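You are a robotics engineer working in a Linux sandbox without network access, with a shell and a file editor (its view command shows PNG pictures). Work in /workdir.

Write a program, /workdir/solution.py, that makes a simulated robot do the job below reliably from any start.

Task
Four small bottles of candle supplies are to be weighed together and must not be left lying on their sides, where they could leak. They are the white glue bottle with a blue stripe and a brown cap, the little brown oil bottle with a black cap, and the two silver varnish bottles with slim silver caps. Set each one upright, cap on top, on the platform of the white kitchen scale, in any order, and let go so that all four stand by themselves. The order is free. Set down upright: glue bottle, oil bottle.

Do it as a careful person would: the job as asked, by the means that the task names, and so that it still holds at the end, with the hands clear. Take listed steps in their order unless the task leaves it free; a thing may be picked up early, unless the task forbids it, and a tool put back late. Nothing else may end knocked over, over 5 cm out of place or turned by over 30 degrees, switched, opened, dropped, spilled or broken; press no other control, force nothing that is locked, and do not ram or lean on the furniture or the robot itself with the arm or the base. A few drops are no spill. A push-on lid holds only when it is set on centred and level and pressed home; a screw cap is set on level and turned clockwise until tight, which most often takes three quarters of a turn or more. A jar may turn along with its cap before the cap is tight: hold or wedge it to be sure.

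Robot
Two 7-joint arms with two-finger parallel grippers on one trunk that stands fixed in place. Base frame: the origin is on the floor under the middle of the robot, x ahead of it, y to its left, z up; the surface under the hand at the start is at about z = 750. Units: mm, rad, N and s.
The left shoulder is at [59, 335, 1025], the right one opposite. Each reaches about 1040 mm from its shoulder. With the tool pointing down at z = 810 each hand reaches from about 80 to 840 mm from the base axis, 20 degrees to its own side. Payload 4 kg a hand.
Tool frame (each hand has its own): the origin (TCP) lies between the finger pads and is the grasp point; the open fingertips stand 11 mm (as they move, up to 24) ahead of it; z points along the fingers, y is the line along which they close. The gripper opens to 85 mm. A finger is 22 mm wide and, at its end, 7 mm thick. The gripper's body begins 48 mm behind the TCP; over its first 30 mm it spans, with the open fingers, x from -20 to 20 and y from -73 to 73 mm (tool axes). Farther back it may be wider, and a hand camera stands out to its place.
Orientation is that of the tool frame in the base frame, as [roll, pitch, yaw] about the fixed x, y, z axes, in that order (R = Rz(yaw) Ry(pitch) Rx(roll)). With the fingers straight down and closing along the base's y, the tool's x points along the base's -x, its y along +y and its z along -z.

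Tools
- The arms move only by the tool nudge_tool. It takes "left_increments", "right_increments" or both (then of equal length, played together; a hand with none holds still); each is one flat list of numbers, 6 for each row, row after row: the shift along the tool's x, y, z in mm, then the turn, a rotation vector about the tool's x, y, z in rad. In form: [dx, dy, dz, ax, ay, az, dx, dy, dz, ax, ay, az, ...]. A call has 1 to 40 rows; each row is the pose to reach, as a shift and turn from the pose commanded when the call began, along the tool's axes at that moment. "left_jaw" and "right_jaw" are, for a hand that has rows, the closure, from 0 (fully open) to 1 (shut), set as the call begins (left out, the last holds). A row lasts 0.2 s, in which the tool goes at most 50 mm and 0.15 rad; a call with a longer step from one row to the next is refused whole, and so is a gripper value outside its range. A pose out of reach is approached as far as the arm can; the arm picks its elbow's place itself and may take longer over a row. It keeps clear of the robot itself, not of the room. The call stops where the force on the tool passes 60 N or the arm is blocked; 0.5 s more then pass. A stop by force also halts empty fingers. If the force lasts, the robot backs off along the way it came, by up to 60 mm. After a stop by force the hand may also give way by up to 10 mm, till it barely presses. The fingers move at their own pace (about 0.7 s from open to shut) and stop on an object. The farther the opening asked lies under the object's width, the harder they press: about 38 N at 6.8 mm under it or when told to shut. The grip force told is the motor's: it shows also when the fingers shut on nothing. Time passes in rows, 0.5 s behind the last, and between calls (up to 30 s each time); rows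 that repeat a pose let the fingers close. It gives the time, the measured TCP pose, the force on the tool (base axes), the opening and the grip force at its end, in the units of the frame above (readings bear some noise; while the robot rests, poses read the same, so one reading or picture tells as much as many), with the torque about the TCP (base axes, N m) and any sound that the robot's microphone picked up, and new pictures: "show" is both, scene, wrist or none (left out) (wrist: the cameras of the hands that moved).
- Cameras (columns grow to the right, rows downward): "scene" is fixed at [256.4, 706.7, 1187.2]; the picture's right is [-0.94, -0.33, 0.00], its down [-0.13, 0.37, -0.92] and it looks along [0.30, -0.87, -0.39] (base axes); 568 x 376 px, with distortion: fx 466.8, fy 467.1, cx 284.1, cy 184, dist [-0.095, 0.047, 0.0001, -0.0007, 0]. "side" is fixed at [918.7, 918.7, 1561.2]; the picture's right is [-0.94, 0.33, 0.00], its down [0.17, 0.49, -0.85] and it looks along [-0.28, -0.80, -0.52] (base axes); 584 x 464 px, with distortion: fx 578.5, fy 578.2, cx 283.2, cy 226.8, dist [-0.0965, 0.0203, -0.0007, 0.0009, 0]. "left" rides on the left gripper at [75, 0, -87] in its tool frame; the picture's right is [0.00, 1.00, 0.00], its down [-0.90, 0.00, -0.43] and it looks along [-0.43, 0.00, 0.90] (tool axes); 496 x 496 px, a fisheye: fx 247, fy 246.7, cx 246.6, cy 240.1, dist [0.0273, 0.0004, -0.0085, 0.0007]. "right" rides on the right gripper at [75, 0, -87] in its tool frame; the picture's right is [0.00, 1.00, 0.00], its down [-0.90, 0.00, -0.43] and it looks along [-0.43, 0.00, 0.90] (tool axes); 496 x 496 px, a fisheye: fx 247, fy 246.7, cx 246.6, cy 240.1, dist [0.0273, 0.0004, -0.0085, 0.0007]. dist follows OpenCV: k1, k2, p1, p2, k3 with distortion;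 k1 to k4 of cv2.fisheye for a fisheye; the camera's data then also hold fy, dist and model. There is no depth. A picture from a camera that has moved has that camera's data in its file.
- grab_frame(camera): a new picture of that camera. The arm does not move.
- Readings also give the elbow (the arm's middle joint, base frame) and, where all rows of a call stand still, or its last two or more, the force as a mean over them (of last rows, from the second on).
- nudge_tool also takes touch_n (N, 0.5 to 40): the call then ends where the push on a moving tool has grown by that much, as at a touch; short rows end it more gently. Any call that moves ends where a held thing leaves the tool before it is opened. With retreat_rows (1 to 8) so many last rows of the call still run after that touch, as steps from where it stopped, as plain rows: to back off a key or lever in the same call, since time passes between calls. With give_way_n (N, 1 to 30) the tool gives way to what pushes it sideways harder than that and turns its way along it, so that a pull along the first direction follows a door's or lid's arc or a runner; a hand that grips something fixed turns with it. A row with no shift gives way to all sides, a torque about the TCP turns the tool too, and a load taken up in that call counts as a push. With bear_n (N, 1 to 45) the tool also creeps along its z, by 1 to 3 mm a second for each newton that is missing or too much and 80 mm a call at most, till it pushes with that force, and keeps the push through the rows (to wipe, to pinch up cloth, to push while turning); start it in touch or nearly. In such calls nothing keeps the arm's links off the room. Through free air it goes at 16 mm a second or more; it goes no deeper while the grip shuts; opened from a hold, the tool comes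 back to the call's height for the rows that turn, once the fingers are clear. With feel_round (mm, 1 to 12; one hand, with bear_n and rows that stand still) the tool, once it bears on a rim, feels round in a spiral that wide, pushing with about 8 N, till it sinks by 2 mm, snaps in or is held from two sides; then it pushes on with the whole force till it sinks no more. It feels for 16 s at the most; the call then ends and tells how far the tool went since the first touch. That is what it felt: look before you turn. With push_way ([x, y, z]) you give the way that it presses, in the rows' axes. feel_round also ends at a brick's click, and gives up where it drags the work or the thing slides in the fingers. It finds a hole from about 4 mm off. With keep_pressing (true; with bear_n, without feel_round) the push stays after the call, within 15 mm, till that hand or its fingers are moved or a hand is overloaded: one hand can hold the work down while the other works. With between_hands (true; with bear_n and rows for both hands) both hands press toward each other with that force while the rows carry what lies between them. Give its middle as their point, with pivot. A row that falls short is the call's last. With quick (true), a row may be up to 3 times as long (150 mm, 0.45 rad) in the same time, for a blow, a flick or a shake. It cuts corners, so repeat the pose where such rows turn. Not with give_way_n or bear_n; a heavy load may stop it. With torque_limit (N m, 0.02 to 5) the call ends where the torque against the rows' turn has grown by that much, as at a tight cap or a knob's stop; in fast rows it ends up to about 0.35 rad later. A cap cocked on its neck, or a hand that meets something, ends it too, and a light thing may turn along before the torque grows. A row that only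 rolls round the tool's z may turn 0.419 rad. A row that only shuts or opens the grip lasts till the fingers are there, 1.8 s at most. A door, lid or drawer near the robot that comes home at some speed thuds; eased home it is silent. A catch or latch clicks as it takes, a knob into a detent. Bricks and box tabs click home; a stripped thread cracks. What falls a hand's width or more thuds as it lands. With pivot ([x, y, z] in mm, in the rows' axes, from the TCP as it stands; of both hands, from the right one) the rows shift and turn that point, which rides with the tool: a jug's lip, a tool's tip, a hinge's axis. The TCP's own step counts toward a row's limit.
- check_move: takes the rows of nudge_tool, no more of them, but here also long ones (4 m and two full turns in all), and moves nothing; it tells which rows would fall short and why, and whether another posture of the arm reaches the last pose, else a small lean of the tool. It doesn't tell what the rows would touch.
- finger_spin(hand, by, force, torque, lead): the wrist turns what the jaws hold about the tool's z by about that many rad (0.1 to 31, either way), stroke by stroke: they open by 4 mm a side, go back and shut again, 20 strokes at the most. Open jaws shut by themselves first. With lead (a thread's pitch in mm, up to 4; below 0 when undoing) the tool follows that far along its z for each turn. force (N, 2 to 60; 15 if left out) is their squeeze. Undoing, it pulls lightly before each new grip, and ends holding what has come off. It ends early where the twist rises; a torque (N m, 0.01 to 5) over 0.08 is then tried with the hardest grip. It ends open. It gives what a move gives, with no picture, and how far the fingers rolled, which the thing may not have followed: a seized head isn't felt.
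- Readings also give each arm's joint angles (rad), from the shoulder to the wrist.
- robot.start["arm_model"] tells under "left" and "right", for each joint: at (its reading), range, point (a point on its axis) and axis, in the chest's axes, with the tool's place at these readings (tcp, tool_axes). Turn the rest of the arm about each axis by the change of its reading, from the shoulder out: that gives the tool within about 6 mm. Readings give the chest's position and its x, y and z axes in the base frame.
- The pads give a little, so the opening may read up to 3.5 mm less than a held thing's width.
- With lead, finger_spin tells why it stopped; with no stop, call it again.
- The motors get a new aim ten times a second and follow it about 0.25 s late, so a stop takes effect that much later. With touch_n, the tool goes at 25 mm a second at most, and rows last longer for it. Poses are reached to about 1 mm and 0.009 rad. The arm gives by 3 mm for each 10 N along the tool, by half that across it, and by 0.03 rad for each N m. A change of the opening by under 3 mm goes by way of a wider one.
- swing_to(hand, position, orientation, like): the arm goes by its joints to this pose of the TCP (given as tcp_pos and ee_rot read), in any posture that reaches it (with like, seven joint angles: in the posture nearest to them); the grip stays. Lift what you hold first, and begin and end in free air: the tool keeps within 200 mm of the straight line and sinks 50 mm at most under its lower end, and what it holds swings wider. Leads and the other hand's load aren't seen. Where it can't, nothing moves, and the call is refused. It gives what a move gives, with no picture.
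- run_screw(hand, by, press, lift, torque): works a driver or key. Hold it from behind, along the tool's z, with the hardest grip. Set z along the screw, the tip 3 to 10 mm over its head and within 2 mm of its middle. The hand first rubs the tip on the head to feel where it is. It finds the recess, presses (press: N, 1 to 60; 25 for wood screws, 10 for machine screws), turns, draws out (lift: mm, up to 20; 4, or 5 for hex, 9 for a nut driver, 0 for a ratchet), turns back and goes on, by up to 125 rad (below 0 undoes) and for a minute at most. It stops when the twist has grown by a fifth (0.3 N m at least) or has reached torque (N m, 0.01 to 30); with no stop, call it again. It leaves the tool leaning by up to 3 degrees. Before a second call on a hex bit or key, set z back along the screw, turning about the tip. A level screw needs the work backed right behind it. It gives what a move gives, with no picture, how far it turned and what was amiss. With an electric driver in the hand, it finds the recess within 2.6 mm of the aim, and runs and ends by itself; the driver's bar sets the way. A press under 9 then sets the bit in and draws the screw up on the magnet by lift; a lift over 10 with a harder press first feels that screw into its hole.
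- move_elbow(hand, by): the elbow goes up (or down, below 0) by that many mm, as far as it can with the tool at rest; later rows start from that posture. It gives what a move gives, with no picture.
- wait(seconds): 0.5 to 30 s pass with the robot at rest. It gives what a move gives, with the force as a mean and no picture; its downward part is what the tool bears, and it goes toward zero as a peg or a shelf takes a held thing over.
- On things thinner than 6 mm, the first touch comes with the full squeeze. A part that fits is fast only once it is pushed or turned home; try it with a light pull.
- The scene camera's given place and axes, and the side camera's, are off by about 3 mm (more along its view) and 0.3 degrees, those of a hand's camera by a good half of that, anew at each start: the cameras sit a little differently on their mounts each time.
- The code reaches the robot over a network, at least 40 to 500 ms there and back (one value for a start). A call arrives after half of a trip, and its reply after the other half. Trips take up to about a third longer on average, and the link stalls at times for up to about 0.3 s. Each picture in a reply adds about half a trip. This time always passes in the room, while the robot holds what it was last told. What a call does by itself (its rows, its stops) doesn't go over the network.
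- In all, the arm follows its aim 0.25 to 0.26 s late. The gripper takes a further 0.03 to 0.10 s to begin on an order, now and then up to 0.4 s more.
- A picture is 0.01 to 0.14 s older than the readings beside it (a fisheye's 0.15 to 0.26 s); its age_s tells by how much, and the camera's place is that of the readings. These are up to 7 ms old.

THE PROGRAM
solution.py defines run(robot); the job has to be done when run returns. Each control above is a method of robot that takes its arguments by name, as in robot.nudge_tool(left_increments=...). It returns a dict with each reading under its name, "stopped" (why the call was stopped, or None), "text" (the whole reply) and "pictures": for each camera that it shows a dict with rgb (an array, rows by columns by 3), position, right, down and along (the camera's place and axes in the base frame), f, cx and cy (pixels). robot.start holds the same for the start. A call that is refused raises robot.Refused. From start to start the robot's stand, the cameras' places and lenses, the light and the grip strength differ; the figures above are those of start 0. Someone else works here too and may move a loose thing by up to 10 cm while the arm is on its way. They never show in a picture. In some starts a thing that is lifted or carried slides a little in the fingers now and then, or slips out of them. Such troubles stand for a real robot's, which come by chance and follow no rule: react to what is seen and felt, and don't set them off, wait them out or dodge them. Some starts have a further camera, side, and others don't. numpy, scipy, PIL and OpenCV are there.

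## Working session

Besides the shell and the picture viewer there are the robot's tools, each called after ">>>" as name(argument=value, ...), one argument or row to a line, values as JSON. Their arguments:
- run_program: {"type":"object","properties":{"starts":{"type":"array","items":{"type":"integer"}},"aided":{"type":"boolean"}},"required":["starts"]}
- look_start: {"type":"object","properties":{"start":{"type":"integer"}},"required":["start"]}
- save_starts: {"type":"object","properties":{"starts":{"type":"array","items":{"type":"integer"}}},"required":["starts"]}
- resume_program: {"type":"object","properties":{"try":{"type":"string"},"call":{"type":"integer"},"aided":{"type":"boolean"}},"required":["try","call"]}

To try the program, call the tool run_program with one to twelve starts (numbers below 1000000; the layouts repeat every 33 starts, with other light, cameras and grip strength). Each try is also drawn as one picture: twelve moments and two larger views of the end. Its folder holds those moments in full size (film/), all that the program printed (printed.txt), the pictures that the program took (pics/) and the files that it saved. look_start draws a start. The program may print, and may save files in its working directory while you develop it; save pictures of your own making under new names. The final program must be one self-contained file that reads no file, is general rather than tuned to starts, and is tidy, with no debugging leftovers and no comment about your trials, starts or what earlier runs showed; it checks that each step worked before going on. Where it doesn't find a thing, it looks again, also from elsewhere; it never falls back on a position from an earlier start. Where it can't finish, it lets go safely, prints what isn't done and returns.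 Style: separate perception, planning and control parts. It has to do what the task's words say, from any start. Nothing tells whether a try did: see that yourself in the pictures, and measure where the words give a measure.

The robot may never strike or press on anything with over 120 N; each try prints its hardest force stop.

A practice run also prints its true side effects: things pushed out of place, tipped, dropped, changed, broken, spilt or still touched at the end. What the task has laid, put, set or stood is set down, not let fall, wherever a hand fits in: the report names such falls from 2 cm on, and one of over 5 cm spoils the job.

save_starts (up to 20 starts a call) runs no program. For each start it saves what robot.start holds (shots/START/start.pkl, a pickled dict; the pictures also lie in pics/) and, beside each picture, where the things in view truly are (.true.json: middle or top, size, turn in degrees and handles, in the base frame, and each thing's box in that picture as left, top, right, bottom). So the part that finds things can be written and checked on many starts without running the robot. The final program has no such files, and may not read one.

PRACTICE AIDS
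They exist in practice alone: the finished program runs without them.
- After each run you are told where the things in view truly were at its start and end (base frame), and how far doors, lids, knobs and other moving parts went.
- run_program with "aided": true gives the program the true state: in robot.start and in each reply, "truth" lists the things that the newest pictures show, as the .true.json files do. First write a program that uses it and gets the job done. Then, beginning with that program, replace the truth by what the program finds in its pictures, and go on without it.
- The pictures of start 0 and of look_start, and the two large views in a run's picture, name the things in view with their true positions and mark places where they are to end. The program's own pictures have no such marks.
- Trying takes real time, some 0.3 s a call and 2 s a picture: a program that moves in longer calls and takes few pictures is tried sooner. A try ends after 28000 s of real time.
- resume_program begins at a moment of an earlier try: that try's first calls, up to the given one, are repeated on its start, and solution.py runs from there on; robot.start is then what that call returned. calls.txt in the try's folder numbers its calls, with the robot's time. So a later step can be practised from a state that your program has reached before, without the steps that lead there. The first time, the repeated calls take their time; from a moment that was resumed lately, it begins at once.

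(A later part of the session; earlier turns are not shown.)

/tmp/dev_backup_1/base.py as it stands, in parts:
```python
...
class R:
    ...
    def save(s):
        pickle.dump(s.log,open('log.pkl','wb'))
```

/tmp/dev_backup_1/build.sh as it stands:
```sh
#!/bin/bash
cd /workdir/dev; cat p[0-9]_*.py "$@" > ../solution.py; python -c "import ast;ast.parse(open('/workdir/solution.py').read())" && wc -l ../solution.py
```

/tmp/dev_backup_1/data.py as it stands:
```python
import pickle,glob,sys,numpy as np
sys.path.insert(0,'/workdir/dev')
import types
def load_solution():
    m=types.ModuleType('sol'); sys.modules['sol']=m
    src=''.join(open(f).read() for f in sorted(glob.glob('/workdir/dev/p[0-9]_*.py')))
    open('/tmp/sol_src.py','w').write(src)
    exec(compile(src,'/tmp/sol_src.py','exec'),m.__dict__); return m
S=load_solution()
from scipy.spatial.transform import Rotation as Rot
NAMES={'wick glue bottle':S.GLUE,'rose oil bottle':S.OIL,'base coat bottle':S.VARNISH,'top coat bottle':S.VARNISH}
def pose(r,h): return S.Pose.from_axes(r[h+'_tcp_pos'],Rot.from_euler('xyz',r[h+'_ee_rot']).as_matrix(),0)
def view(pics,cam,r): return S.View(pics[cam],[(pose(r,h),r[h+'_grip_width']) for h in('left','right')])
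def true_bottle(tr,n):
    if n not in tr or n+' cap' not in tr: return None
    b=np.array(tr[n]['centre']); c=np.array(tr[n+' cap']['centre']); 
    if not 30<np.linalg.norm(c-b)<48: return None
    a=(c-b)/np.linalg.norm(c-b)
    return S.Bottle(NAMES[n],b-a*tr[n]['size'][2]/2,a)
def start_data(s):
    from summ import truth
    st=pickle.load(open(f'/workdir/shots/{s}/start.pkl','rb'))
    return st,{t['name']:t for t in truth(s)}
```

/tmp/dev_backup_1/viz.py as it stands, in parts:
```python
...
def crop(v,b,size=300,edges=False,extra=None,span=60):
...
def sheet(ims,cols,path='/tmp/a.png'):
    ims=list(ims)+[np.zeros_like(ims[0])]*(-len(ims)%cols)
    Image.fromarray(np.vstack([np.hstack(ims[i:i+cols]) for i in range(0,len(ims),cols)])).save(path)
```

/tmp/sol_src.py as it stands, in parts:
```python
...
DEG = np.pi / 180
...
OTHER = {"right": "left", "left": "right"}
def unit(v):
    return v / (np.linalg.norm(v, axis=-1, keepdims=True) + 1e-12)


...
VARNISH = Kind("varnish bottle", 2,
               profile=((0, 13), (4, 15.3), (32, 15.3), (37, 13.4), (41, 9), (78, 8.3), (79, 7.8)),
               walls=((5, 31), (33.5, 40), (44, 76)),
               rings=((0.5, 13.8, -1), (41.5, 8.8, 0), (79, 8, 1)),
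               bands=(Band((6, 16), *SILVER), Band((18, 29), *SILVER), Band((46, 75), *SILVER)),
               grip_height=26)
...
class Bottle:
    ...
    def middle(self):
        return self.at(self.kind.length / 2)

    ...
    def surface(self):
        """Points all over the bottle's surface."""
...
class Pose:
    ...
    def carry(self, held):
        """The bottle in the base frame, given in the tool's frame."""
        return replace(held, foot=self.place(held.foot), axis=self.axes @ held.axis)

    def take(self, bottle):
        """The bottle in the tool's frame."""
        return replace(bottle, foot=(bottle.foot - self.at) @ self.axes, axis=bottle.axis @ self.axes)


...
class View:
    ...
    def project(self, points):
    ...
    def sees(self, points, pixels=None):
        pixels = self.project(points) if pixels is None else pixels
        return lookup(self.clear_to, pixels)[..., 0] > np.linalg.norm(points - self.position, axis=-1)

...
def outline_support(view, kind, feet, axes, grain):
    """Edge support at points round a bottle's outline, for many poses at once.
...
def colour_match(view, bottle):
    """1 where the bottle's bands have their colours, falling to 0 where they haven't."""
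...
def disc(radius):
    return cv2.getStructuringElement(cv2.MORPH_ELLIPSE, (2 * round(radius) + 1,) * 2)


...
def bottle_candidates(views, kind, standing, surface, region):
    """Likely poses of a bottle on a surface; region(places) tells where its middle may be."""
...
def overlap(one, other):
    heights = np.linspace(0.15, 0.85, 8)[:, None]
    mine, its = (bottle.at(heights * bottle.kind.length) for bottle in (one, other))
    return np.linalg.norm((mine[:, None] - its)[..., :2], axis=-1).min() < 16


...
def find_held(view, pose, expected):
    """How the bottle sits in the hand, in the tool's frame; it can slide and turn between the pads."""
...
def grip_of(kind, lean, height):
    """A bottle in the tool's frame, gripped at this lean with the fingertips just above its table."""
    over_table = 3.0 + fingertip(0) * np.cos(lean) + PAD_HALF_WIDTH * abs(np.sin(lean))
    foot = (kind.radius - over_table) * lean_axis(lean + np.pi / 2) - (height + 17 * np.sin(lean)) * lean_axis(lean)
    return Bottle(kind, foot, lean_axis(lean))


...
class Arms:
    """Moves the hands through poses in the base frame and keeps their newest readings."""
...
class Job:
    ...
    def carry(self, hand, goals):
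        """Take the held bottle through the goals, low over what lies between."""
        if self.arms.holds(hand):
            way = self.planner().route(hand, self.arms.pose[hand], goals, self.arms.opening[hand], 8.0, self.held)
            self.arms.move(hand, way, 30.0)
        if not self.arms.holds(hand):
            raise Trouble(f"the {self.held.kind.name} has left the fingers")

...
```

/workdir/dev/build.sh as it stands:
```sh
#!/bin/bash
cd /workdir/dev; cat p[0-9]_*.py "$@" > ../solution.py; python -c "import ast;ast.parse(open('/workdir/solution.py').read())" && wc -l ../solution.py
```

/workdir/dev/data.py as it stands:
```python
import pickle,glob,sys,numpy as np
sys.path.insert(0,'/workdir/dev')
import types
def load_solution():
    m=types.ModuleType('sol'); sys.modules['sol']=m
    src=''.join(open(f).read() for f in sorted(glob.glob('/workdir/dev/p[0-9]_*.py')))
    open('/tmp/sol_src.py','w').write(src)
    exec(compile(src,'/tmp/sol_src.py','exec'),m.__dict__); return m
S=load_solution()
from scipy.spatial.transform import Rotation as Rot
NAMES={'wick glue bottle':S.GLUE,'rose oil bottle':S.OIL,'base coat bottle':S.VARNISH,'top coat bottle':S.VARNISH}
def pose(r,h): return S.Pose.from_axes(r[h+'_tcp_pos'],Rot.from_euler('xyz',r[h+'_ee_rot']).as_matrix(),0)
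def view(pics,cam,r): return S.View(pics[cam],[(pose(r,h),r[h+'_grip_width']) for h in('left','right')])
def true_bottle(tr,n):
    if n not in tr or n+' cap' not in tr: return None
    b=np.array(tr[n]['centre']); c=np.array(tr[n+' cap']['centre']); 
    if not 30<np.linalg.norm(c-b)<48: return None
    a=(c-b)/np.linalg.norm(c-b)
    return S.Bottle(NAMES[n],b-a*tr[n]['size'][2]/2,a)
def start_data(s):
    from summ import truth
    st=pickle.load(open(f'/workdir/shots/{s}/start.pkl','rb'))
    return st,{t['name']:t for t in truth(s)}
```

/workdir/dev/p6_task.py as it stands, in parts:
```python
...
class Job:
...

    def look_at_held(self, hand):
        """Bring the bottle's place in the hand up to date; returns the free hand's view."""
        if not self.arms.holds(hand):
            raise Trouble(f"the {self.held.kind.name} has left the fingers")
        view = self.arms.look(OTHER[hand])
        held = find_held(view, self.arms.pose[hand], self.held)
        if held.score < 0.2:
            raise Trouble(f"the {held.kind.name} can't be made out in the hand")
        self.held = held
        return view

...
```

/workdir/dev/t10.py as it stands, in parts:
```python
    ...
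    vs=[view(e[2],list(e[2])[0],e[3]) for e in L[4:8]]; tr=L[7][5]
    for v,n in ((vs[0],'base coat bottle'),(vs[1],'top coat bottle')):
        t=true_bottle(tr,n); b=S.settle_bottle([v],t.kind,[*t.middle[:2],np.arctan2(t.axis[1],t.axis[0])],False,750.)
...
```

View /tmp/a.png

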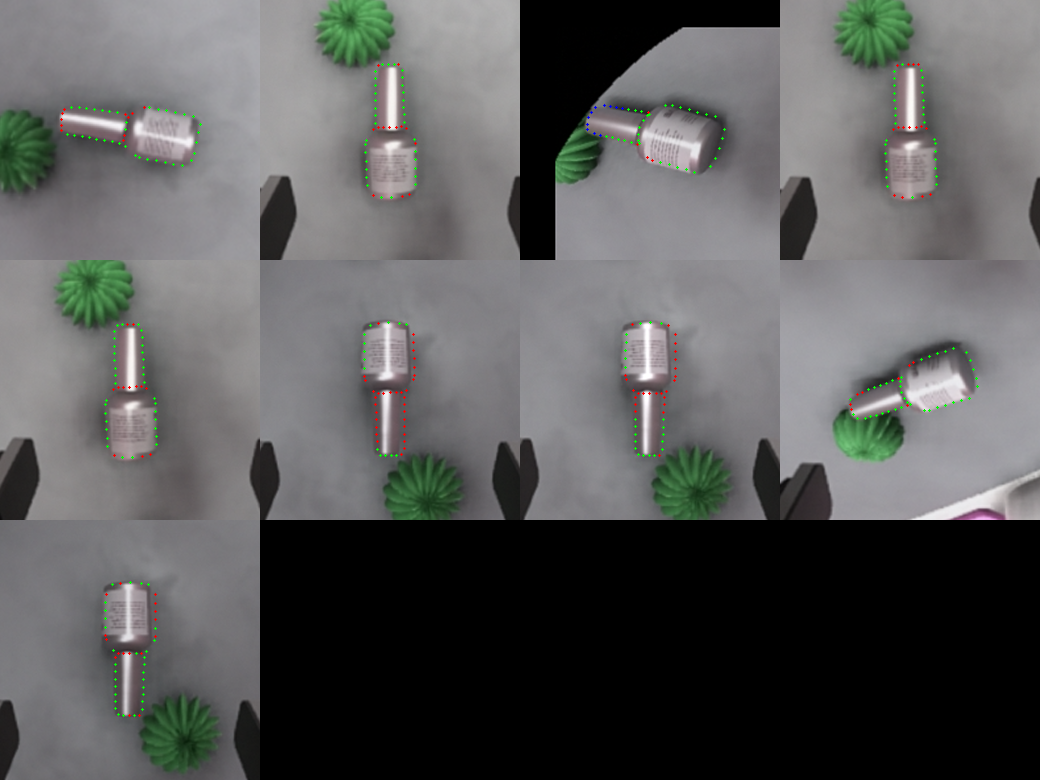

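```bash
cd /workdir/dev; cat > t25.py <<'EOF'
import pickle, sys, numpy as np
from viz import *
log={e[0]:e for e in pickle.load(open('/workdir/runs/016_start49/log.pkl','rb'))}
ims=[]
for ns in ([85,86,89,90],[220,221,224,225],[94],[229]):
    vs=[view(log[n][2],list(log[n][2])[0],log[n][3]) for n in ns]
    t=true_bottle(log[ns[-1]][5],'base coat bottle')
    c=[b for st in (False,True) for b in S.bottle_candidates(vs,S.VARNISH,st,750.,lambda p:np.linalg.norm((p-t.middle)[...,:2],axis=-1)<45)]
    c.sort(key=lambda b:-b.score)
    print(ns,[(round(b.score,2),np.round(b.middle[:2]).tolist(),'S' if b.standing else round(np.degrees(np.arctan2(b.axis[1],b.axis[0])))) for b in c])
    print('   sees',[round(float(v.sees(t.surface()).mean()),2) for v in vs])
    if len(ns)>1:
        f=[b for b in c if b.axis@t.axis<0.9][0]; g=[b for b in c if b.axis@t.axis>0.9][0]
        ims+=[crop(vs[0],f,280,span=65),crop(vs[0],f,280,span=65,edges=True),crop(vs[0],g,280,span=65),crop(vs[0],g,280,span=65,edges=True)]
sheet(ims,4)
EOF
python t25.py
```

```text
[85, 86, 89, 90] [(0.57, [534.0, -198.0], 76), (0.57, [534.0, -198.0], 76), (0.54, [541.0, -199.0], -103), (0.38, [538.0, -198.0], -109)]
   sees [1.0, 0.62, 0.0, 0.0]
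[220, 221, 224, 225] [(0.53, [547.0, -180.0], 'S'), (0.48, [533.0, -209.0], -108), (0.48, [527.0, -207.0], 71), (0.37, [542.0, -211.0], 77)]
   sees [1.0, 0.49, 0.0, 0.0]
[94] [(0.69, [541.0, -197.0], -103), (0.43, [535.0, -194.0], 76), (0.4, [541.0, -178.0], 'S'), (0.36, [550.0, -159.0], 76), (0.33, [549.0, -199.0], 84)]
   sees [1.0]
[229] [(0.67, [533.0, -208.0], -107), (0.51, [532.0, -207.0], -103), (0.35, [525.0, -203.0], 73)]
   sees [1.0]
```

View /tmp/a.png

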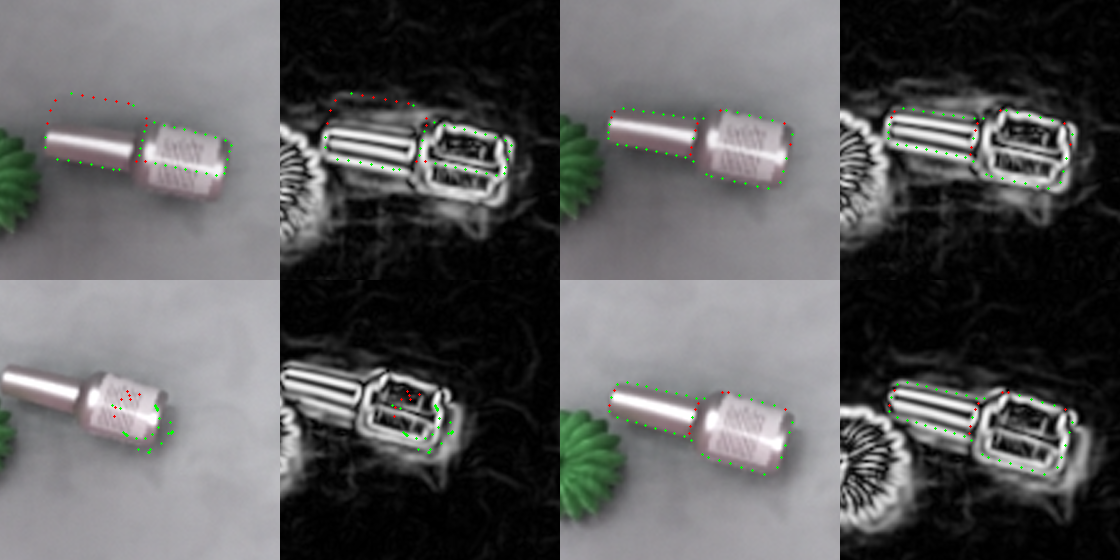

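```bash
cd /workdir/dev; nproc; cat > ev_flip.py <<'EOF'
import os; os.environ['OMP_NUM_THREADS']=os.environ['OPENBLAS_NUM_THREADS']='1'
import pickle, sys, glob, numpy as np, cv2
from data import *
from multiprocessing import Pool
cv2.setNumThreads(1)
def groups(log):
    i=0
    while i<len(log):
        if log[i][1]=='look_with_both' and i+3<len(log) and all(e[1]=='look_with_both' for e in log[i:i+4]):
            j=i
            while j<len(log) and log[j][1]=='look_with_both': j+=1
            yield 'survey',log[i:i+4]; i=j
        elif log[i][1]=='look_closely': yield 'close',log[i:i+1]; i+=1
        else: i+=1
def truths(es):
    f={}
    for e in es: f.update(e[4])
    out=[]
    for n,k in NAMES.items():
        t=true_bottle(f,n)
        if t is None and n in f and f[n].get('tilt',90)<5:
            t=S.Bottle(k,np.array(f[n]['centre'])-S.UP*f[n]['size'][2]/2,S.UP)
        if t is not None: out.append(t)
    return out
def one(path):
    log=pickle.load(open(path,'rb')); res=[]; seen=set()
    for tag,es in groups(log):
        vs=None
        for t in truths(es):
            key=(tag,t.kind.name,*np.round(t.middle/4))
            if tag=='close':
                cam=list(es[0][2])[0]; pic=es[0][2][cam]
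                if np.linalg.norm(np.array(pic['position'])+200*np.array(pic['along'])-t.middle)>45: continue
            if key in seen: continue
            seen.add(key)
            vs=vs or [view(e[2],list(e[2])[0],e[3]) for e in es]
            surface=768. if min(t.foot[2],t.middle[2]-15)>760 else 750.
            cands=[b for k in S.KINDS for st in (False,True) for b in S.bottle_candidates(vs,k,st,surface,lambda p:np.linalg.norm((p-t.middle)[...,:2],axis=-1)<40)]
            ok=lambda b,t: b.kind is t.kind and b.axis@t.axis>.97 and np.linalg.norm(b.middle-t.middle)<9
            good=max([b.score for b in cands if ok(b,t)],default=0)
            bad=max([b for b in cands if not ok(b,t) and S.overlap(b,t)],key=lambda b:b.score,default=None)
            res.append((tag,path.split('/')[3],es[0][0],t.kind.name[0],'S' if t.standing else 'L',good,bad.score if bad else 0,bad and bad.kind.name[0]+('S' if bad.standing else 'L')))
    return res
if __name__=='__main__':
    if len(sys.argv)>2: exec(open(sys.argv[2]).read(),S.__dict__)
    S.BELIEVED=0.1
    paths=[p for p in sorted(glob.glob('/workdir/runs/01[0-9]*/log.pkl'))]
    with Pool(min(8,os.cpu_count())) as P: R=sum(P.map(one,paths,1),[])
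    pickle.dump(R,open(sys.argv[1],'wb'))
    for tag in('survey','close'):
        for k in 'gov':
            for st in 'LS':
                r=[x for x in R if x[0]==tag and x[3]==k and x[4]==st]
                if r:
                    g=np.array([x[5] for x in r]); m=g-np.array([x[6] for x in r])
                    print(tag,k,st,len(r),'true min/5%%/med %.2f %.2f %.2f'%(g.min(),np.percentile(g,5),np.median(g)),'margin min/5%%/med %.2f %.2f %.2f'%(m.min(),np.percentile(m,5),np.median(m)),'lost',(m<=0).sum())
    for x in sorted(R,key=lambda x:x[5]-x[6])[:8]: print(x[:5],'%.2f %.2f'%x[5:7],x[7])
EOF
time timeout 560 python ev_flip.py /tmp/base.pkl
```

```text
2
survey g L 36 true min/5%/med 0.80 0.83 0.87 margin min/5%/med 0.44 0.53 0.69 lost 0
survey g S 32 true min/5%/med 0.45 0.79 0.90 margin min/5%/med 0.26 0.61 0.78 lost 0
survey o L 5 true min/5%/med 0.68 0.68 0.76 margin min/5%/med 0.29 0.31 0.39 lost 0
survey o S 31 true min/5%/med 0.68 0.89 0.93 margin min/5%/med 0.43 0.51 0.58 lost 0
survey v L 74 true min/5%/med 0.34 0.49 0.54 margin min/5%/med -0.04 0.06 0.20 lost 2
survey v S 60 true min/5%/med 0.60 0.67 0.74 margin min/5%/med 0.19 0.30 0.41 lost 0
close g L 48 true min/5%/med 0.81 0.88 0.94 margin min/5%/med 0.41 0.54 0.73 lost 0
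close g S 2 true min/5%/med 0.70 0.70 0.73 margin min/5%/med 0.49 0.50 0.57 lost 0
close o L 39 true min/5%/med 0.49 0.72 0.87 margin min/5%/med 0.19 0.34 0.53 lost 0
close o S 1 true min/5%/med 0.83 0.83 0.83 margin min/5%/med 0.35 0.35 0.35 lost 0
close v L 75 true min/5%/med 0.44 0.52 0.59 margin min/5%/med 0.05 0.11 0.19 lost 0
close v S 1 true min/5%/med 0.64 0.64 0.64 margin min/5%/med 0.35 0.35 0.35 lost 0
('survey', '016_start49', 220, 'v', 'L') 0.48 0.53 vS
('survey', '016_start49', 85, 'v', 'L') 0.54 0.57 vL
('survey', '016_start49', 203, 'v', 'L') 0.49 0.48 vL
('close', '013_start27', 28, 'v', 'L') 0.44 0.38 vL
('survey', '016_start51', 3, 'v', 'L') 0.46 0.39 vL
('survey', '015_start46', 155, 'v', 'L') 0.34 0.28 vL
('survey', '011_start18', 3, 'v', 'L') 0.51 0.42 vL
('survey', '015_start46', 3, 'v', 'L') 0.49 0.40 vL
real	4m19.718s
user	8m13.100s
sys	0m3.145s
```

```bash
cd /workdir/dev; cat > ev_feat.py <<'EOF'
from ev_flip import *
REC=[]
def spill(view,b):
    px=view.project(b.surface()).reshape(12,12,2).round().astype(np.int32)
    mask=np.zeros(view.strength.shape,np.uint8)
    for a,c in zip(px,px[1:]): cv2.fillConvexPoly(mask,cv2.convexHull(np.vstack([a,c])),1)
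    d=np.linalg.norm(b.middle-view.position)
    mm=cv2.distanceTransform(1-mask,cv2.DIST_L2,3)*d/view.picture['f']
    out={}
    for lo,hi in((3,8),(4,10),(5,12)):
        band=(mm>lo)&(mm<hi)&(view.clear_to>d)
        for th in(.025,.04,.06): out[lo,th]=float((view.strength[band]>th).mean()) if band.any() else 0.
    out['in']=float((cv2.dilate(view.strength,S.disc(1))[mask>0]>.025).mean()) if mask.any() else 0
    return out
_ev=S.evidence; _settle=S.settle_bottle
def ev(view,b):
    s,seen,st=S.outline_support(view,b.kind,b.foot[None],b.axis[None],0); r=_ev(view,b)
    REC.append(dict(e=r,s=s[0],seen=seen[0],st=st,col=S.colour_match(view,b),sp=spill(view,b),mid=b.middle,d=np.linalg.norm(b.middle-view.position),vis=view.sees(b.surface()).mean()))
    return r
def settle(*a):
    REC.clear(); b=_settle(*a); b.rec=list(REC); return b
S.evidence=ev; S.settle_bottle=settle; S.BELIEVED=0.1
def one(path):
    log=pickle.load(open(path,'rb')); res=[]; seen=set()
    for tag,es in groups(log):
        vs=None
        for t in truths(es):
            key=(tag,t.kind.name,*np.round(t.middle/4))
            if tag=='close':
                cam=list(es[0][2])[0]; pic=es[0][2][cam]
                if np.linalg.norm(np.array(pic['position'])+200*np.array(pic['along'])-t.middle)>45: continue
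            if key in seen: continue
            seen.add(key)
            vs=vs or [view(e[2],list(e[2])[0],e[3]) for e in es]
            surface=768. if min(t.foot[2],t.middle[2]-15)>760 else 750.
            cands=[b for k in {t.kind,S.VARNISH} for st in (False,True) for b in S.bottle_candidates(vs,k,st,surface,lambda p:np.linalg.norm((p-t.middle)[...,:2],axis=-1)<40)]
            ok=lambda b,t: b.kind is t.kind and b.axis@t.axis>.97 and np.linalg.norm(b.middle-t.middle)<9
            res.append(dict(id=(tag,path.split('/')[3],es[0][0],t.kind.name[0],'S' if t.standing else 'L'),c=[dict(ok=ok(b,t),kind=b.kind.name[0],standing=b.standing,score=b.score,mid=b.middle,rec=b.rec) for b in cands if ok(b,t) or S.overlap(b,t)]))
    return res
if __name__=='__main__':
    paths=[p for p in sorted(glob.glob('/workdir/runs/01[0-9]*/log.pkl'))]
    with Pool(2) as P: R=sum(P.map(one,paths,1),[])
    pickle.dump(R,open('/tmp/feat.pkl','wb')); print(len(R))
EOF
time timeout 570 python ev_feat.py
cat > ev_tune.py <<'EOF'
import pickle,numpy as np
from data import S
R=pickle.load(open('/tmp/feat.pkl','rb')); K={k.name[0]:k for k in S.KINDS}
def parts(r,kind,fine):
    n=[max(2,round((b-a)/4)) for a,b in K[kind].walls]; st=r['st']; s,seen=r['s'],r['seen']
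    m=lambda a,b:s[a:b].sum()/max(seen[a:b].sum(),1)
    rings=[m(a,b) for a,b in zip(st[2:],list(st[3:])+[len(s)])]
    if fine: sides=[m(o+a,o+b) for o in st[:2] for a,b in((0,n[0]),(n[0],sum(n)))]
    else: sides=[m(st[0],st[1]),m(st[1],st[2])]
    return sides,rings,s.mean()/max(seen.mean(),.7)
def mk(fine=0,sp=None,k=0,ringw=1,inside=0):
    def f(r,kind):
        sides,rings,mean=parts(r,kind,fine)
        weakest=min(min(sides),np.mean(rings)*ringw)
        return (mean+weakest)/2*r['col']*(1-k*r['sp'][sp] if sp else 1)*r['sp']['in']**inside
    return f
def total(c,f):
    if not c['rec']: return 0
    w=np.array([(300*r['vis']/r['d'])**3 for r in c['rec']]); e=np.array([f(r,c['kind'])*(np.linalg.norm((r['mid']-c['mid'])[:2])<9) for r in c['rec']])
    return (w*e).sum()/(w.sum()+1e-3)
def report(name,f):
    out=name.ljust(26)
    for tag,k,st in(('survey','v','L'),('close','v','L'),('survey','v','S'),('survey','g','S'),('survey','o','S')):
        g=[];b=[]
        for x in R:
            if (x['id'][0],x['id'][3],x['id'][4])==(tag,k,st):
                g.append(max([total(c,f) for c in x['c'] if c['ok']],default=0)); b.append(max([total(c,f) for c in x['c'] if not c['ok']],default=0))
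        g=np.array(g); q=np.array(b)/np.maximum(g,1e-3)
        out+='| %s%s%s %.2f %.2f r %.2f %.2f'%(tag[0],k,st,g.min(),np.percentile(g,5),q.max(),np.percentile(q,95)) if k=='v' else '| %s %.2f'%(k,g.min())
    print(out)
report('base',mk()); report('fine',mk(1)); report('fine ring1.5',mk(1,ringw=1.5)); report('fine ring2',mk(1,ringw=2))
for sp in((3,.04),(4,.025),(4,.04),(4,.06),(5,.04)):
    report('sp %s'%(sp,),mk(0,sp,1)); report('fine1.5 sp %s'%(sp,),mk(1,sp,1,1.5))
report('fine1.5 in',mk(1,ringw=1.5,inside=1))
EOF
python ev_tune.py
```

```text
404
base                      | svL 0.35 0.49 r 1.09 0.86| cvL 0.44 0.52 r 0.88 0.79| svS 0.60 0.67 r 0.68 0.54| g 0.45| o 0.68
fine                      | svL 0.34 0.45 r 1.09 0.77| cvL 0.39 0.42 r 1.07 0.85| svS 0.54 0.60 r 0.77 0.56| g 0.33| o 0.53
fine ring1.5              | svL 0.35 0.45 r 1.05 0.79| cvL 0.39 0.42 r 1.12 0.88| svS 0.54 0.62 r 0.86 0.60| g 0.33| o 0.53
fine ring2                | svL 0.35 0.45 r 1.05 0.79| cvL 0.39 0.42 r 1.12 0.91| svS 0.54 0.62 r 0.86 0.62| g 0.33| o 0.53
sp (3, 0.04)              | svL 0.22 0.35 r 1.11 0.85| cvL 0.29 0.49 r 0.83 0.72| svS 0.43 0.44 r 0.70 0.53| g 0.37| o 0.58
fine1.5 sp (3, 0.04)      | svL 0.22 0.34 r 1.07 0.75| cvL 0.27 0.40 r 0.83 0.76| svS 0.38 0.43 r 0.88 0.60| g 0.27| o 0.46
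sp (4, 0.025)             | svL 0.17 0.29 r 1.14 0.89| cvL 0.27 0.43 r 0.79 0.70| svS 0.32 0.36 r 0.71 0.61| g 0.34| o 0.46
fine1.5 sp (4, 0.025)     | svL 0.17 0.27 r 1.03 0.75| cvL 0.25 0.39 r 0.76 0.72| svS 0.30 0.34 r 0.90 0.69| g 0.25| o 0.36
sp (4, 0.04)              | svL 0.23 0.38 r 1.14 0.81| cvL 0.33 0.51 r 0.81 0.72| svS 0.45 0.46 r 0.68 0.57| g 0.41| o 0.63
fine1.5 sp (4, 0.04)      | svL 0.23 0.36 r 1.10 0.72| cvL 0.31 0.41 r 0.82 0.76| svS 0.41 0.44 r 0.86 0.64| g 0.31| o 0.50
sp (4, 0.06)              | svL 0.27 0.45 r 1.05 0.84| cvL 0.42 0.52 r 0.84 0.74| svS 0.52 0.55 r 0.68 0.53| g 0.44| o 0.67
fine1.5 sp (4, 0.06)      | svL 0.27 0.42 r 1.01 0.73| cvL 0.39 0.42 r 0.93 0.80| svS 0.49 0.52 r 0.86 0.61| g 0.33| o 0.53
sp (5, 0.04)              | svL 0.23 0.41 r 1.08 0.79| cvL 0.40 0.51 r 0.79 0.70| svS 0.45 0.46 r 0.68 0.61| g 0.44| o 0.66
fine1.5 sp (5, 0.04)      | svL 0.23 0.39 r 1.05 0.71| cvL 0.37 0.42 r 0.82 0.75| svS 0.41 0.43 r 0.86 0.66| g 0.33| o 0.52
fine1.5 in                | svL 0.31 0.43 r 1.03 0.77| cvL 0.37 0.40 r 1.07 0.83| svS 0.47 0.54 r 0.86 0.59| g 0.31| o 0.53
real	2m39.579s
user	5m12.705s
sys	0m1.939s
```

```bash
cd /workdir/dev; sed -i '/^report(/d;/^for sp in/d;/^    report(/d' ev_tune.py; cat > t26.py <<'EOF'
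from ev_tune import *
f=mk(); rows=[]
for x in R:
    if x['id'][3:]==('v','L'):
        g=max([c for c in x['c'] if c['ok']],key=lambda c:c['score'],default=None); b=max([c for c in x['c'] if not c['ok']],key=lambda c:c['score'],default=None)
        if g and b: rows.append((b['score']/g['score'],x['id'],g,b))
rows.sort(key=lambda r:-r[0])
for q,i,g,b in rows[:9]:
    print(i[:3],'%.2f'%q,'S' if b['standing'] else 'L',np.round(b['mid']-g['mid'])[:2])
    for tag,c in(('  T',g),('  F',b)):
        r=min(c['rec'],key=lambda r:r['d']); s,ri,m=parts(r,'v',1)
        print(tag,'sides',np.round(s,1),'rings',np.round(ri,1),'mean %.2f col %.2f sp %.2f %.2f in %.2f'%(m,r['col'],r['sp'][5,.04],r['sp'][4,.06],r['sp']['in']),len(c['rec']))
EOF
python t26.py
```

```text
('survey', '016_start49', 220) 1.09 S [13. 29.]
  T sides [0.9 0.9 0.5 0.6] rings [0.8 0.1 0.2] mean 0.60 col 1.00 sp 0.21 0.10 in 0.97 1
  F sides [0.5 0.7 0.8 0.8] rings [ 0.6  0.8 -0.1] mean 0.63 col 1.00 sp 0.22 0.13 in 0.95 1
('survey', '016_start49', 85) 1.07 L [-6.  1.]
  T sides [0.9 1.  0.7 0.5] rings [0.7 0.2 0.3] mean 0.65 col 1.00 sp 0.15 0.07 in 0.99 2
  F sides [0.2 0.7 1.1 0.7] rings [0.3 0.6 0.7] mean 0.64 col 1.00 sp 0.27 0.16 in 0.89 1
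('survey', '016_start49', 203) 0.98 L [-6.  1.]
  T sides [0.8 0.9 0.5 0.5] rings [0.7 0.3 0.2] mean 0.60 col 1.00 sp 0.16 0.08 in 0.98 2
  F sides [0.1 0.6 1.  0.5] rings [0.2 0.6 0.8] mean 0.55 col 1.00 sp 0.29 0.18 in 0.82 1
('close', '013_start27', 28) 0.88 L [7. 5.]
  T sides [0.8 0.9 0.5 0.6] rings [ 0.7 -0.5  0.7] mean 0.59 col 1.00 sp 0.00 0.01 in 0.94 1
  F sides [0.6 0.4 0.2 0.6] rings [-0.2  0.5  0.8] mean 0.42 col 1.00 sp 0.09 0.06 in 0.81 1
('survey', '016_start51', 3) 0.86 L [9. 0.]
  T sides [0.7 0.9 0.2 0.4] rings [0.7 0.3 0.5] mean 0.56 col 1.00 sp 0.03 0.00 in 0.97 2
  F sides [1.1 0.4 0.2 0.5] rings [0.2 0.3 0.8] mean 0.48 col 1.00 sp 0.14 0.08 in 0.90 2
('survey', '011_start18', 3) 0.84 L [9. 0.]
  T sides [0.7 0.9 0.3 0.5] rings [0.7 0.2 0.6] mean 0.60 col 1.00 sp 0.03 0.00 in 0.98 2
  F sides [1.  0.4 0.2 0.6] rings [0.2 0.3 0.8] mean 0.50 col 1.00 sp 0.15 0.10 in 0.91 2
('close', '015_start45', 69) 0.83 S [-2. 11.]
  T sides [0.5 0.9 0.2 0.6] rings [0.8 0.3 0.6] mean 0.60 col 1.00 sp 0.00 0.00 in 0.94 1
  F sides [0.7 0.4 0.7 0.9] rings [ 0.3  0.7 -0.1] mean 0.54 col 1.00 sp 0.27 0.17 in 0.90 1
('survey', '015_start46', 3) 0.82 L [-6. -1.]
  T sides [0.8 1.  0.4 0.4] rings [0.7 0.2 0.5] mean 0.61 col 1.00 sp 0.07 0.00 in 0.97 2
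  F sides [0.2 0.5 1.1 0.6] rings [0.3 0.3 0.7] mean 0.53 col 1.00 sp 0.22 0.10 in 0.80 2
('survey', '015_start46', 64) 0.82 L [-4. -0.]
  T sides [0.9 1.1 0.8 0.5] rings [0.7 0.5 0.6] mean 0.75 col 1.00 sp 0.11 0.08 in 1.00 3
  F sides [0.1 0.6 1.2 0.6] rings [0.3 0.5 0.6] mean 0.59 col 1.00 sp 0.17 0.07 in 0.88 3
```

```bash
cd /workdir/dev; cat > t27.py <<'EOF'
from ev_tune import *
def mk2(fine=0,sp=None,k=1,inside=0,noneck=1,minring=0):
    def f(r,kind):
        sides,rings,mean=parts(r,kind,fine)
        if kind=='v' and noneck:
            keep=np.ones(len(r['s']),bool); keep[r['st'][3]:r['st'][4]]=False
            mean=r['s'][keep].mean()/max(r['seen'][keep].mean(),.7); rings=[rings[0],rings[2]]
        weakest=min(min(sides),np.mean(rings))
        return (mean+weakest)/2*r['col']*(max(0,1-k*r['sp'][sp]) if sp else 1)*r['sp']['in']**inside
    return f
report('base',mk()); report('noneck',mk2()); report('noneck fine',mk2(1))
for sp,k in(((5,.04),1),((4,.06),1),((4,.06),1.5),((5,.06),2)): report('noneck %s %s'%(sp,k),mk2(0,sp,k))
report('noneck in2',mk2(inside=2)); report('noneck in1',mk2(inside=1)); report('noneck in1 sp',mk2(0,(4,.06),1,1))
EOF
python t27.py
```

```text
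base                      | svL 0.35 0.49 r 1.09 0.86| cvL 0.44 0.52 r 0.88 0.79| svS 0.60 0.67 r 0.68 0.54| g 0.45| o 0.68
noneck                    | svL 0.33 0.51 r 0.96 0.84| cvL 0.54 0.56 r 0.87 0.77| svS 0.60 0.71 r 0.86 0.58| g 0.45| o 0.68
noneck fine               | svL 0.32 0.46 r 0.78 0.71| cvL 0.41 0.44 r 0.89 0.81| svS 0.53 0.64 r 0.92 0.60| g 0.33| o 0.53
noneck (5, 0.04) 1        | svL 0.22 0.45 r 0.84 0.75| cvL 0.42 0.55 r 0.72 0.68| svS 0.47 0.50 r 0.86 0.61| g 0.44| o 0.66
noneck (4, 0.06) 1        | svL 0.26 0.49 r 0.87 0.79| cvL 0.45 0.55 r 0.75 0.73| svS 0.56 0.59 r 0.86 0.59| g 0.44| o 0.67
noneck (4, 0.06) 1.5      | svL 0.23 0.47 r 0.82 0.75| cvL 0.31 0.55 r 0.73 0.70| svS 0.48 0.53 r 0.86 0.60| g 0.43| o 0.67
noneck (5, 0.06) 2        | svL 0.19 0.46 r 0.78 0.70| cvL 0.30 0.54 r 0.70 0.68| svS 0.39 0.42 r 0.86 0.63| g 0.35| o 0.60
noneck in2                | svL 0.25 0.47 r 0.78 0.76| cvL 0.47 0.49 r 0.77 0.61| svS 0.45 0.53 r 0.87 0.51| g 0.39| o 0.68
noneck in1                | svL 0.29 0.49 r 0.87 0.77| cvL 0.50 0.53 r 0.82 0.69| svS 0.52 0.62 r 0.87 0.54| g 0.42| o 0.68
noneck in1 sp             | svL 0.23 0.47 r 0.78 0.71| cvL 0.41 0.52 r 0.69 0.63| svS 0.49 0.52 r 0.86 0.55| g 0.41| o 0.67
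```

```bash
cd /workdir/dev; sed -n 164,172p ../runs/016_start49/calls.txt; cat > ev_held2.py <<'EOF'
from ev_flip import *
from dataclasses import replace
V2=replace(S.VARNISH,rings=(S.VARNISH.rings[0],S.VARNISH.rings[-1]))
def one(path):
    out=[]
    for e in pickle.load(open(path,'rb')):
        if e[1]=='look_at_held' and e[6][0].startswith('v'):
            cam=list(e[2])[0]; p=pose(e[3],S.OTHER[cam]); v=view(e[2],cam,e[3])
            ts=[t for t in(true_bottle(e[4],n) for n in('base coat bottle','top coat bottle')) if t is not None and np.linalg.norm(t.middle-p.at)<45]
            if not ts: continue
            t=ts[0]; row=[]
            for k in(S.VARNISH,V2):
                b=p.carry(S.find_held(v,p,S.Bottle(k,e[6][1],e[6][2])))
                row+=[b.score,(b.foot-t.foot)[2],np.degrees(b.lean*0+p.take(b).lean-p.take(t).lean)]
            out.append(row)
    return out
if __name__=='__main__':
    with Pool(2) as P: R=np.array(sum(P.map(one,sorted(glob.glob('/workdir/runs/01[0-9]*/log.pkl')),1),[]))
    np.set_printoptions(precision=2,suppress=True); print(len(R)); print('mean',R.mean(0)); print('sd',R.std(0)); print('min',R.min(0)); print('max',R.max(0))
EOF
python ev_held2.py; cat > ../solution.py <<'EOF'
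def run(robot):
    print(robot.start['text'][:1500])
EOF
```

```text
164 395.7 s grab_frame
165 409.6 s nudge_tool
166 409.7 s check_move
167 416.1 s nudge_tool
168 418.9 s nudge_tool
169 420.1 s nudge_tool
170 426.2 s nudge_tool
171 428.6 s nudge_tool
172 433.3 s nudge_tool
119
mean [ 0.6   0.22 -0.31  0.63 -0.1  -0.34]
sd [0.08 2.06 1.22 0.08 2.01 1.16]
min [ 0.35 -3.35 -3.38  0.4  -4.17 -3.69]
max [0.79 6.1  3.38 0.83 5.51 3.39]
```

>>> resume_program(
  try="016_start49",
  call=168,
  aided=true,
)

```text
start 49: the program ran to its end; ended at 419 s after 0 calls; force stops 0; side effects: none; picture: runs/017_start49/film.png
truly, at the start (base frame, mm): wick glue bottle middle [604.0, -323.0, 766.0], turned -135.0 degrees; kitchen scale pan top [843.0, -25.0, 768.0], turned -90.0 degrees; rose oil bottle middle [550.0, -9.0, 762.0], turned 11.0 degrees; top coat bottle middle [550.0, 161.0, 765.0], turned -90.0 degrees; base coat bottle middle [548.0, -158.0, 765.0], turned -14.0 degrees; top coat bottle cap middle [550.0, 121.0, 766.0], turned -90.0 degrees; base coat bottle cap middle [548.0, -198.0, 766.0], turned -14.0 degrees; soy wax cube middle [550.0, 232.0, 759.0], turned -90.0 degrees; soy wax cube middle [549.0, 53.0, 759.0], turned -86.0 degrees; soy wax cube middle [550.0, -90.0, 759.0], turned -90.0 degrees; green wax cactus middle [550.0, -270.0, 764.0], turned -90.0 degrees; rose oil bottle cap middle [555.0, -45.0, 761.0], turned 11.0 degrees; seven-cup succulent mould middle [761.0, -213.0, 836.0], turned -80.0 degrees; wick glue bottle cap middle [634.0, -353.0, 766.0], turned -135.0 degrees
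truly, at the end (base frame, mm): wick glue bottle middle [870.0, -69.0, 789.0], turned -108.0 degrees; kitchen scale pan top [843.0, -25.0, 768.0], turned -90.0 degrees; rose oil bottle middle [870.0, 15.0, 793.0], turned 36.0 degrees; top coat bottle middle [813.0, -68.0, 788.0], turned 17.0 degrees; base coat bottle middle [545.0, -180.0, 765.0], turned -16.0 degrees; base coat bottle cap middle [537.0, -218.0, 766.0], turned -16.0 degrees; soy wax cube middle [550.0, -90.0, 759.0], turned -90.0 degrees; green wax cactus middle [550.0, -270.0, 764.0], turned -90.0 degrees; seven-cup succulent mould middle [761.0, -213.0, 836.0], turned -80.0 degrees; kitchen scale tare button middle [739.0, -80.0, 769.0], slid to -0.0 (shut 0.0, open 2.0); tool case lid middle [823.0, -225.0, 815.0], turned to -0.0 degrees (shut 0.0, open 100.0); top coat bottle cap middle [813.0, -68.0, 828.0], turned 17.0 degrees; white tool case middle [823.0, -225.0, 778.0], turned -90.0 degrees; soy wax cube middle [549.0, 53.0, 759.0], turned -86.0 degrees; brown mailer box middle [752.0, 250.0, 763.0], turned -88.0 degrees; grey-green wax slab middle [878.0, -205.0, 837.0], turned -90.0 degrees
truly, parts that move: kitchen scale tare button slides from 0 (shut) to 2 (open) mm: -0 at the start, -0 to -0 on the way, -0 at the end; tool case lid turns from 0 (shut) to 100 (open) degrees: -0 at the start, -0 to -0 on the way, -0 at the end
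time: 418.9
left_tcp_pos: [702.2, 269.2, 1041.5]
left_ee_rot: [-3.136, -0.787, -1.258]
left_contact_force: [0.1, -0.6, -0.1]
left_wrist_torque: [0.01, 0.02, -0.03]
left_grip_width: 4.3
left_finger_force: 0.1
left_joint angles: [-0.637, 0.935, -0.997, 1.035, 0.002, 1.173, 1.265]
left_elbow: [324.2, 540.1, 1278.9]
right_tcp_pos: [599.5, -168.5, 878.1]
right_ee_rot: [3.136, -0.232, -0.48]
right_contact_force: [-0.5, 0.0, 0.0]
right_wrist_torque: [-0.01, 0.02, -0.01]
right_grip_width: 85.5
right_finger_force: 0.0
right_joint angles: [1.014, 1.496, 2.012, 1.545, 1.628, -1.78, -3.065]
right_elbow: [293.2, 17.5, 1049.7]
right hand out of reach, approached as far as the arm can: row 9 (row 9: joint 7 at its end (1 is at the shoulder); short by 6.0 mm and 0.14 rad)
right joints allow a turn about the tool's z of: [0.0, -6.109]
chest position: [0.2, 0.0, 1024.8]
chest axes: [[1.0, 0.0, 0.0], [0.0, 1.0, 0.0], [0.0, 0.0, 1.0]]
```

```bash
cd /workdir/dev; sed -n 195,200p ../runs/016_start49/calls.txt; cat > peek.py <<'EOF'

def run(robot):
    r=robot.start; print(r['right_grip_width'],r['right_finger_force'],r['right_contact_force'],r['right_tcp_pos'])
    a=Arms(robot); p=a.pose['right']; print(p)
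    g=robot.grab_frame(camera='right'); t={x['name']:x for x in g['truth']}
    c=np.array(t['base coat bottle']['centre']); ax=unit(np.array(t['base coat bottle cap']['centre'])-c)
    h=p.take(Bottle(VARNISH,c-ax*t['base coat bottle']['size'][2]/2,ax)); print(np.round(h.foot,1),h.lean/DEG,h.axis, 'planned',grip_of(VARNISH,45*DEG,26).foot)
    from PIL import Image; Image.fromarray(g['pictures']['right']['rgb']).save('grip.png')
EOF
./build.sh peek.py
```

```text
195 497.2 s grab_frame
196 501.5 s nudge_tool
197 503.3 s nudge_tool
198 504.4 s nudge_tool
199 505.6 s nudge_tool
200 507.6 s nudge_tool
1241 ../solution.py
```

>>> resume_program(
  try="016_start49",
  call=198,
  aided=true,
)

```text
start 49: the program ran to its end; ended at 505 s after 1 calls; force stops 0; side effects: varnish is still touched; picture: runs/018_start49/film.png
truly, at the start (base frame, mm): wick glue bottle middle [604.0, -323.0, 766.0], turned -135.0 degrees; kitchen scale pan top [843.0, -25.0, 768.0], turned -90.0 degrees; rose oil bottle middle [550.0, -9.0, 762.0], turned 11.0 degrees; top coat bottle middle [550.0, 161.0, 765.0], turned -90.0 degrees; base coat bottle middle [548.0, -158.0, 765.0], turned -14.0 degrees; top coat bottle cap middle [550.0, 121.0, 766.0], turned -90.0 degrees; base coat bottle cap middle [548.0, -198.0, 766.0], turned -14.0 degrees; soy wax cube middle [550.0, 232.0, 759.0], turned -90.0 degrees; soy wax cube middle [549.0, 53.0, 759.0], turned -86.0 degrees; soy wax cube middle [550.0, -90.0, 759.0], turned -90.0 degrees; green wax cactus middle [550.0, -270.0, 764.0], turned -90.0 degrees; rose oil bottle cap middle [555.0, -45.0, 761.0], turned 11.0 degrees; seven-cup succulent mould middle [761.0, -213.0, 836.0], turned -80.0 degrees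; wick glue bottle cap middle [634.0, -353.0, 766.0], turned -135.0 degrees
truly, at the end (base frame, mm): wick glue bottle middle [870.0, -69.0, 789.0], turned -108.0 degrees; kitchen scale pan top [843.0, -25.0, 768.0], turned -90.0 degrees; rose oil bottle middle [870.0, 15.0, 793.0], turned 36.0 degrees; top coat bottle middle [813.0, -68.0, 788.0], turned 17.0 degrees; base coat bottle middle [543.0, -179.0, 788.0], turned -18.0 degrees; base coat bottle cap middle [533.0, -217.0, 789.0], turned -18.0 degrees; green wax cactus middle [550.0, -270.0, 764.0], turned -90.0 degrees; soy wax cube middle [550.0, -90.0, 759.0], turned -90.0 degrees; seven-cup succulent mould middle [761.0, -213.0, 836.0], turned -80.0 degrees; kitchen scale tare button middle [739.0, -80.0, 769.0], slid to -0.0 (shut 0.0, open 2.0); soy wax cube middle [549.0, 53.0, 759.0], turned -86.0 degrees; brown mailer box middle [752.0, 250.0, 763.0], turned -88.0 degrees; tool case lid middle [823.0, -225.0, 815.0], turned to -0.0 degrees (shut 0.0, open 100.0); white tool case middle [823.0, -225.0, 778.0], turned -90.0 degrees; tabbed wick middle [800.0, 165.0, 785.0], turned -90.0 degrees; tabbed wick middle [832.0, 177.0, 785.0], turned -90.0 degrees
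truly, parts that move: kitchen scale tare button slides from 0 (shut) to 2 (open) mm: -0 at the start, -0 to -0 on the way, -0 at the end; tool case lid turns from 0 (shut) to 100 (open) degrees: -0 at the start, -0 to -0 on the way, -0 at the end
30.4 21.6 [-0.5, 0.0, -0.5] [537.1, -202.2, 800.3]
Pose(at=array([ 537.1, -202.2,  800.3]), yaw=np.float64(-1.792592653589793), pitch=np.float64(-0.7830000000000004), roll=np.float64(0.0035926535897932155))
[22.4  1.2 40.4] 46.326205876410015 [-0.69017758 -0.03291154 -0.72289124] planned [18.08218972  0.         35.6873629 ]
```

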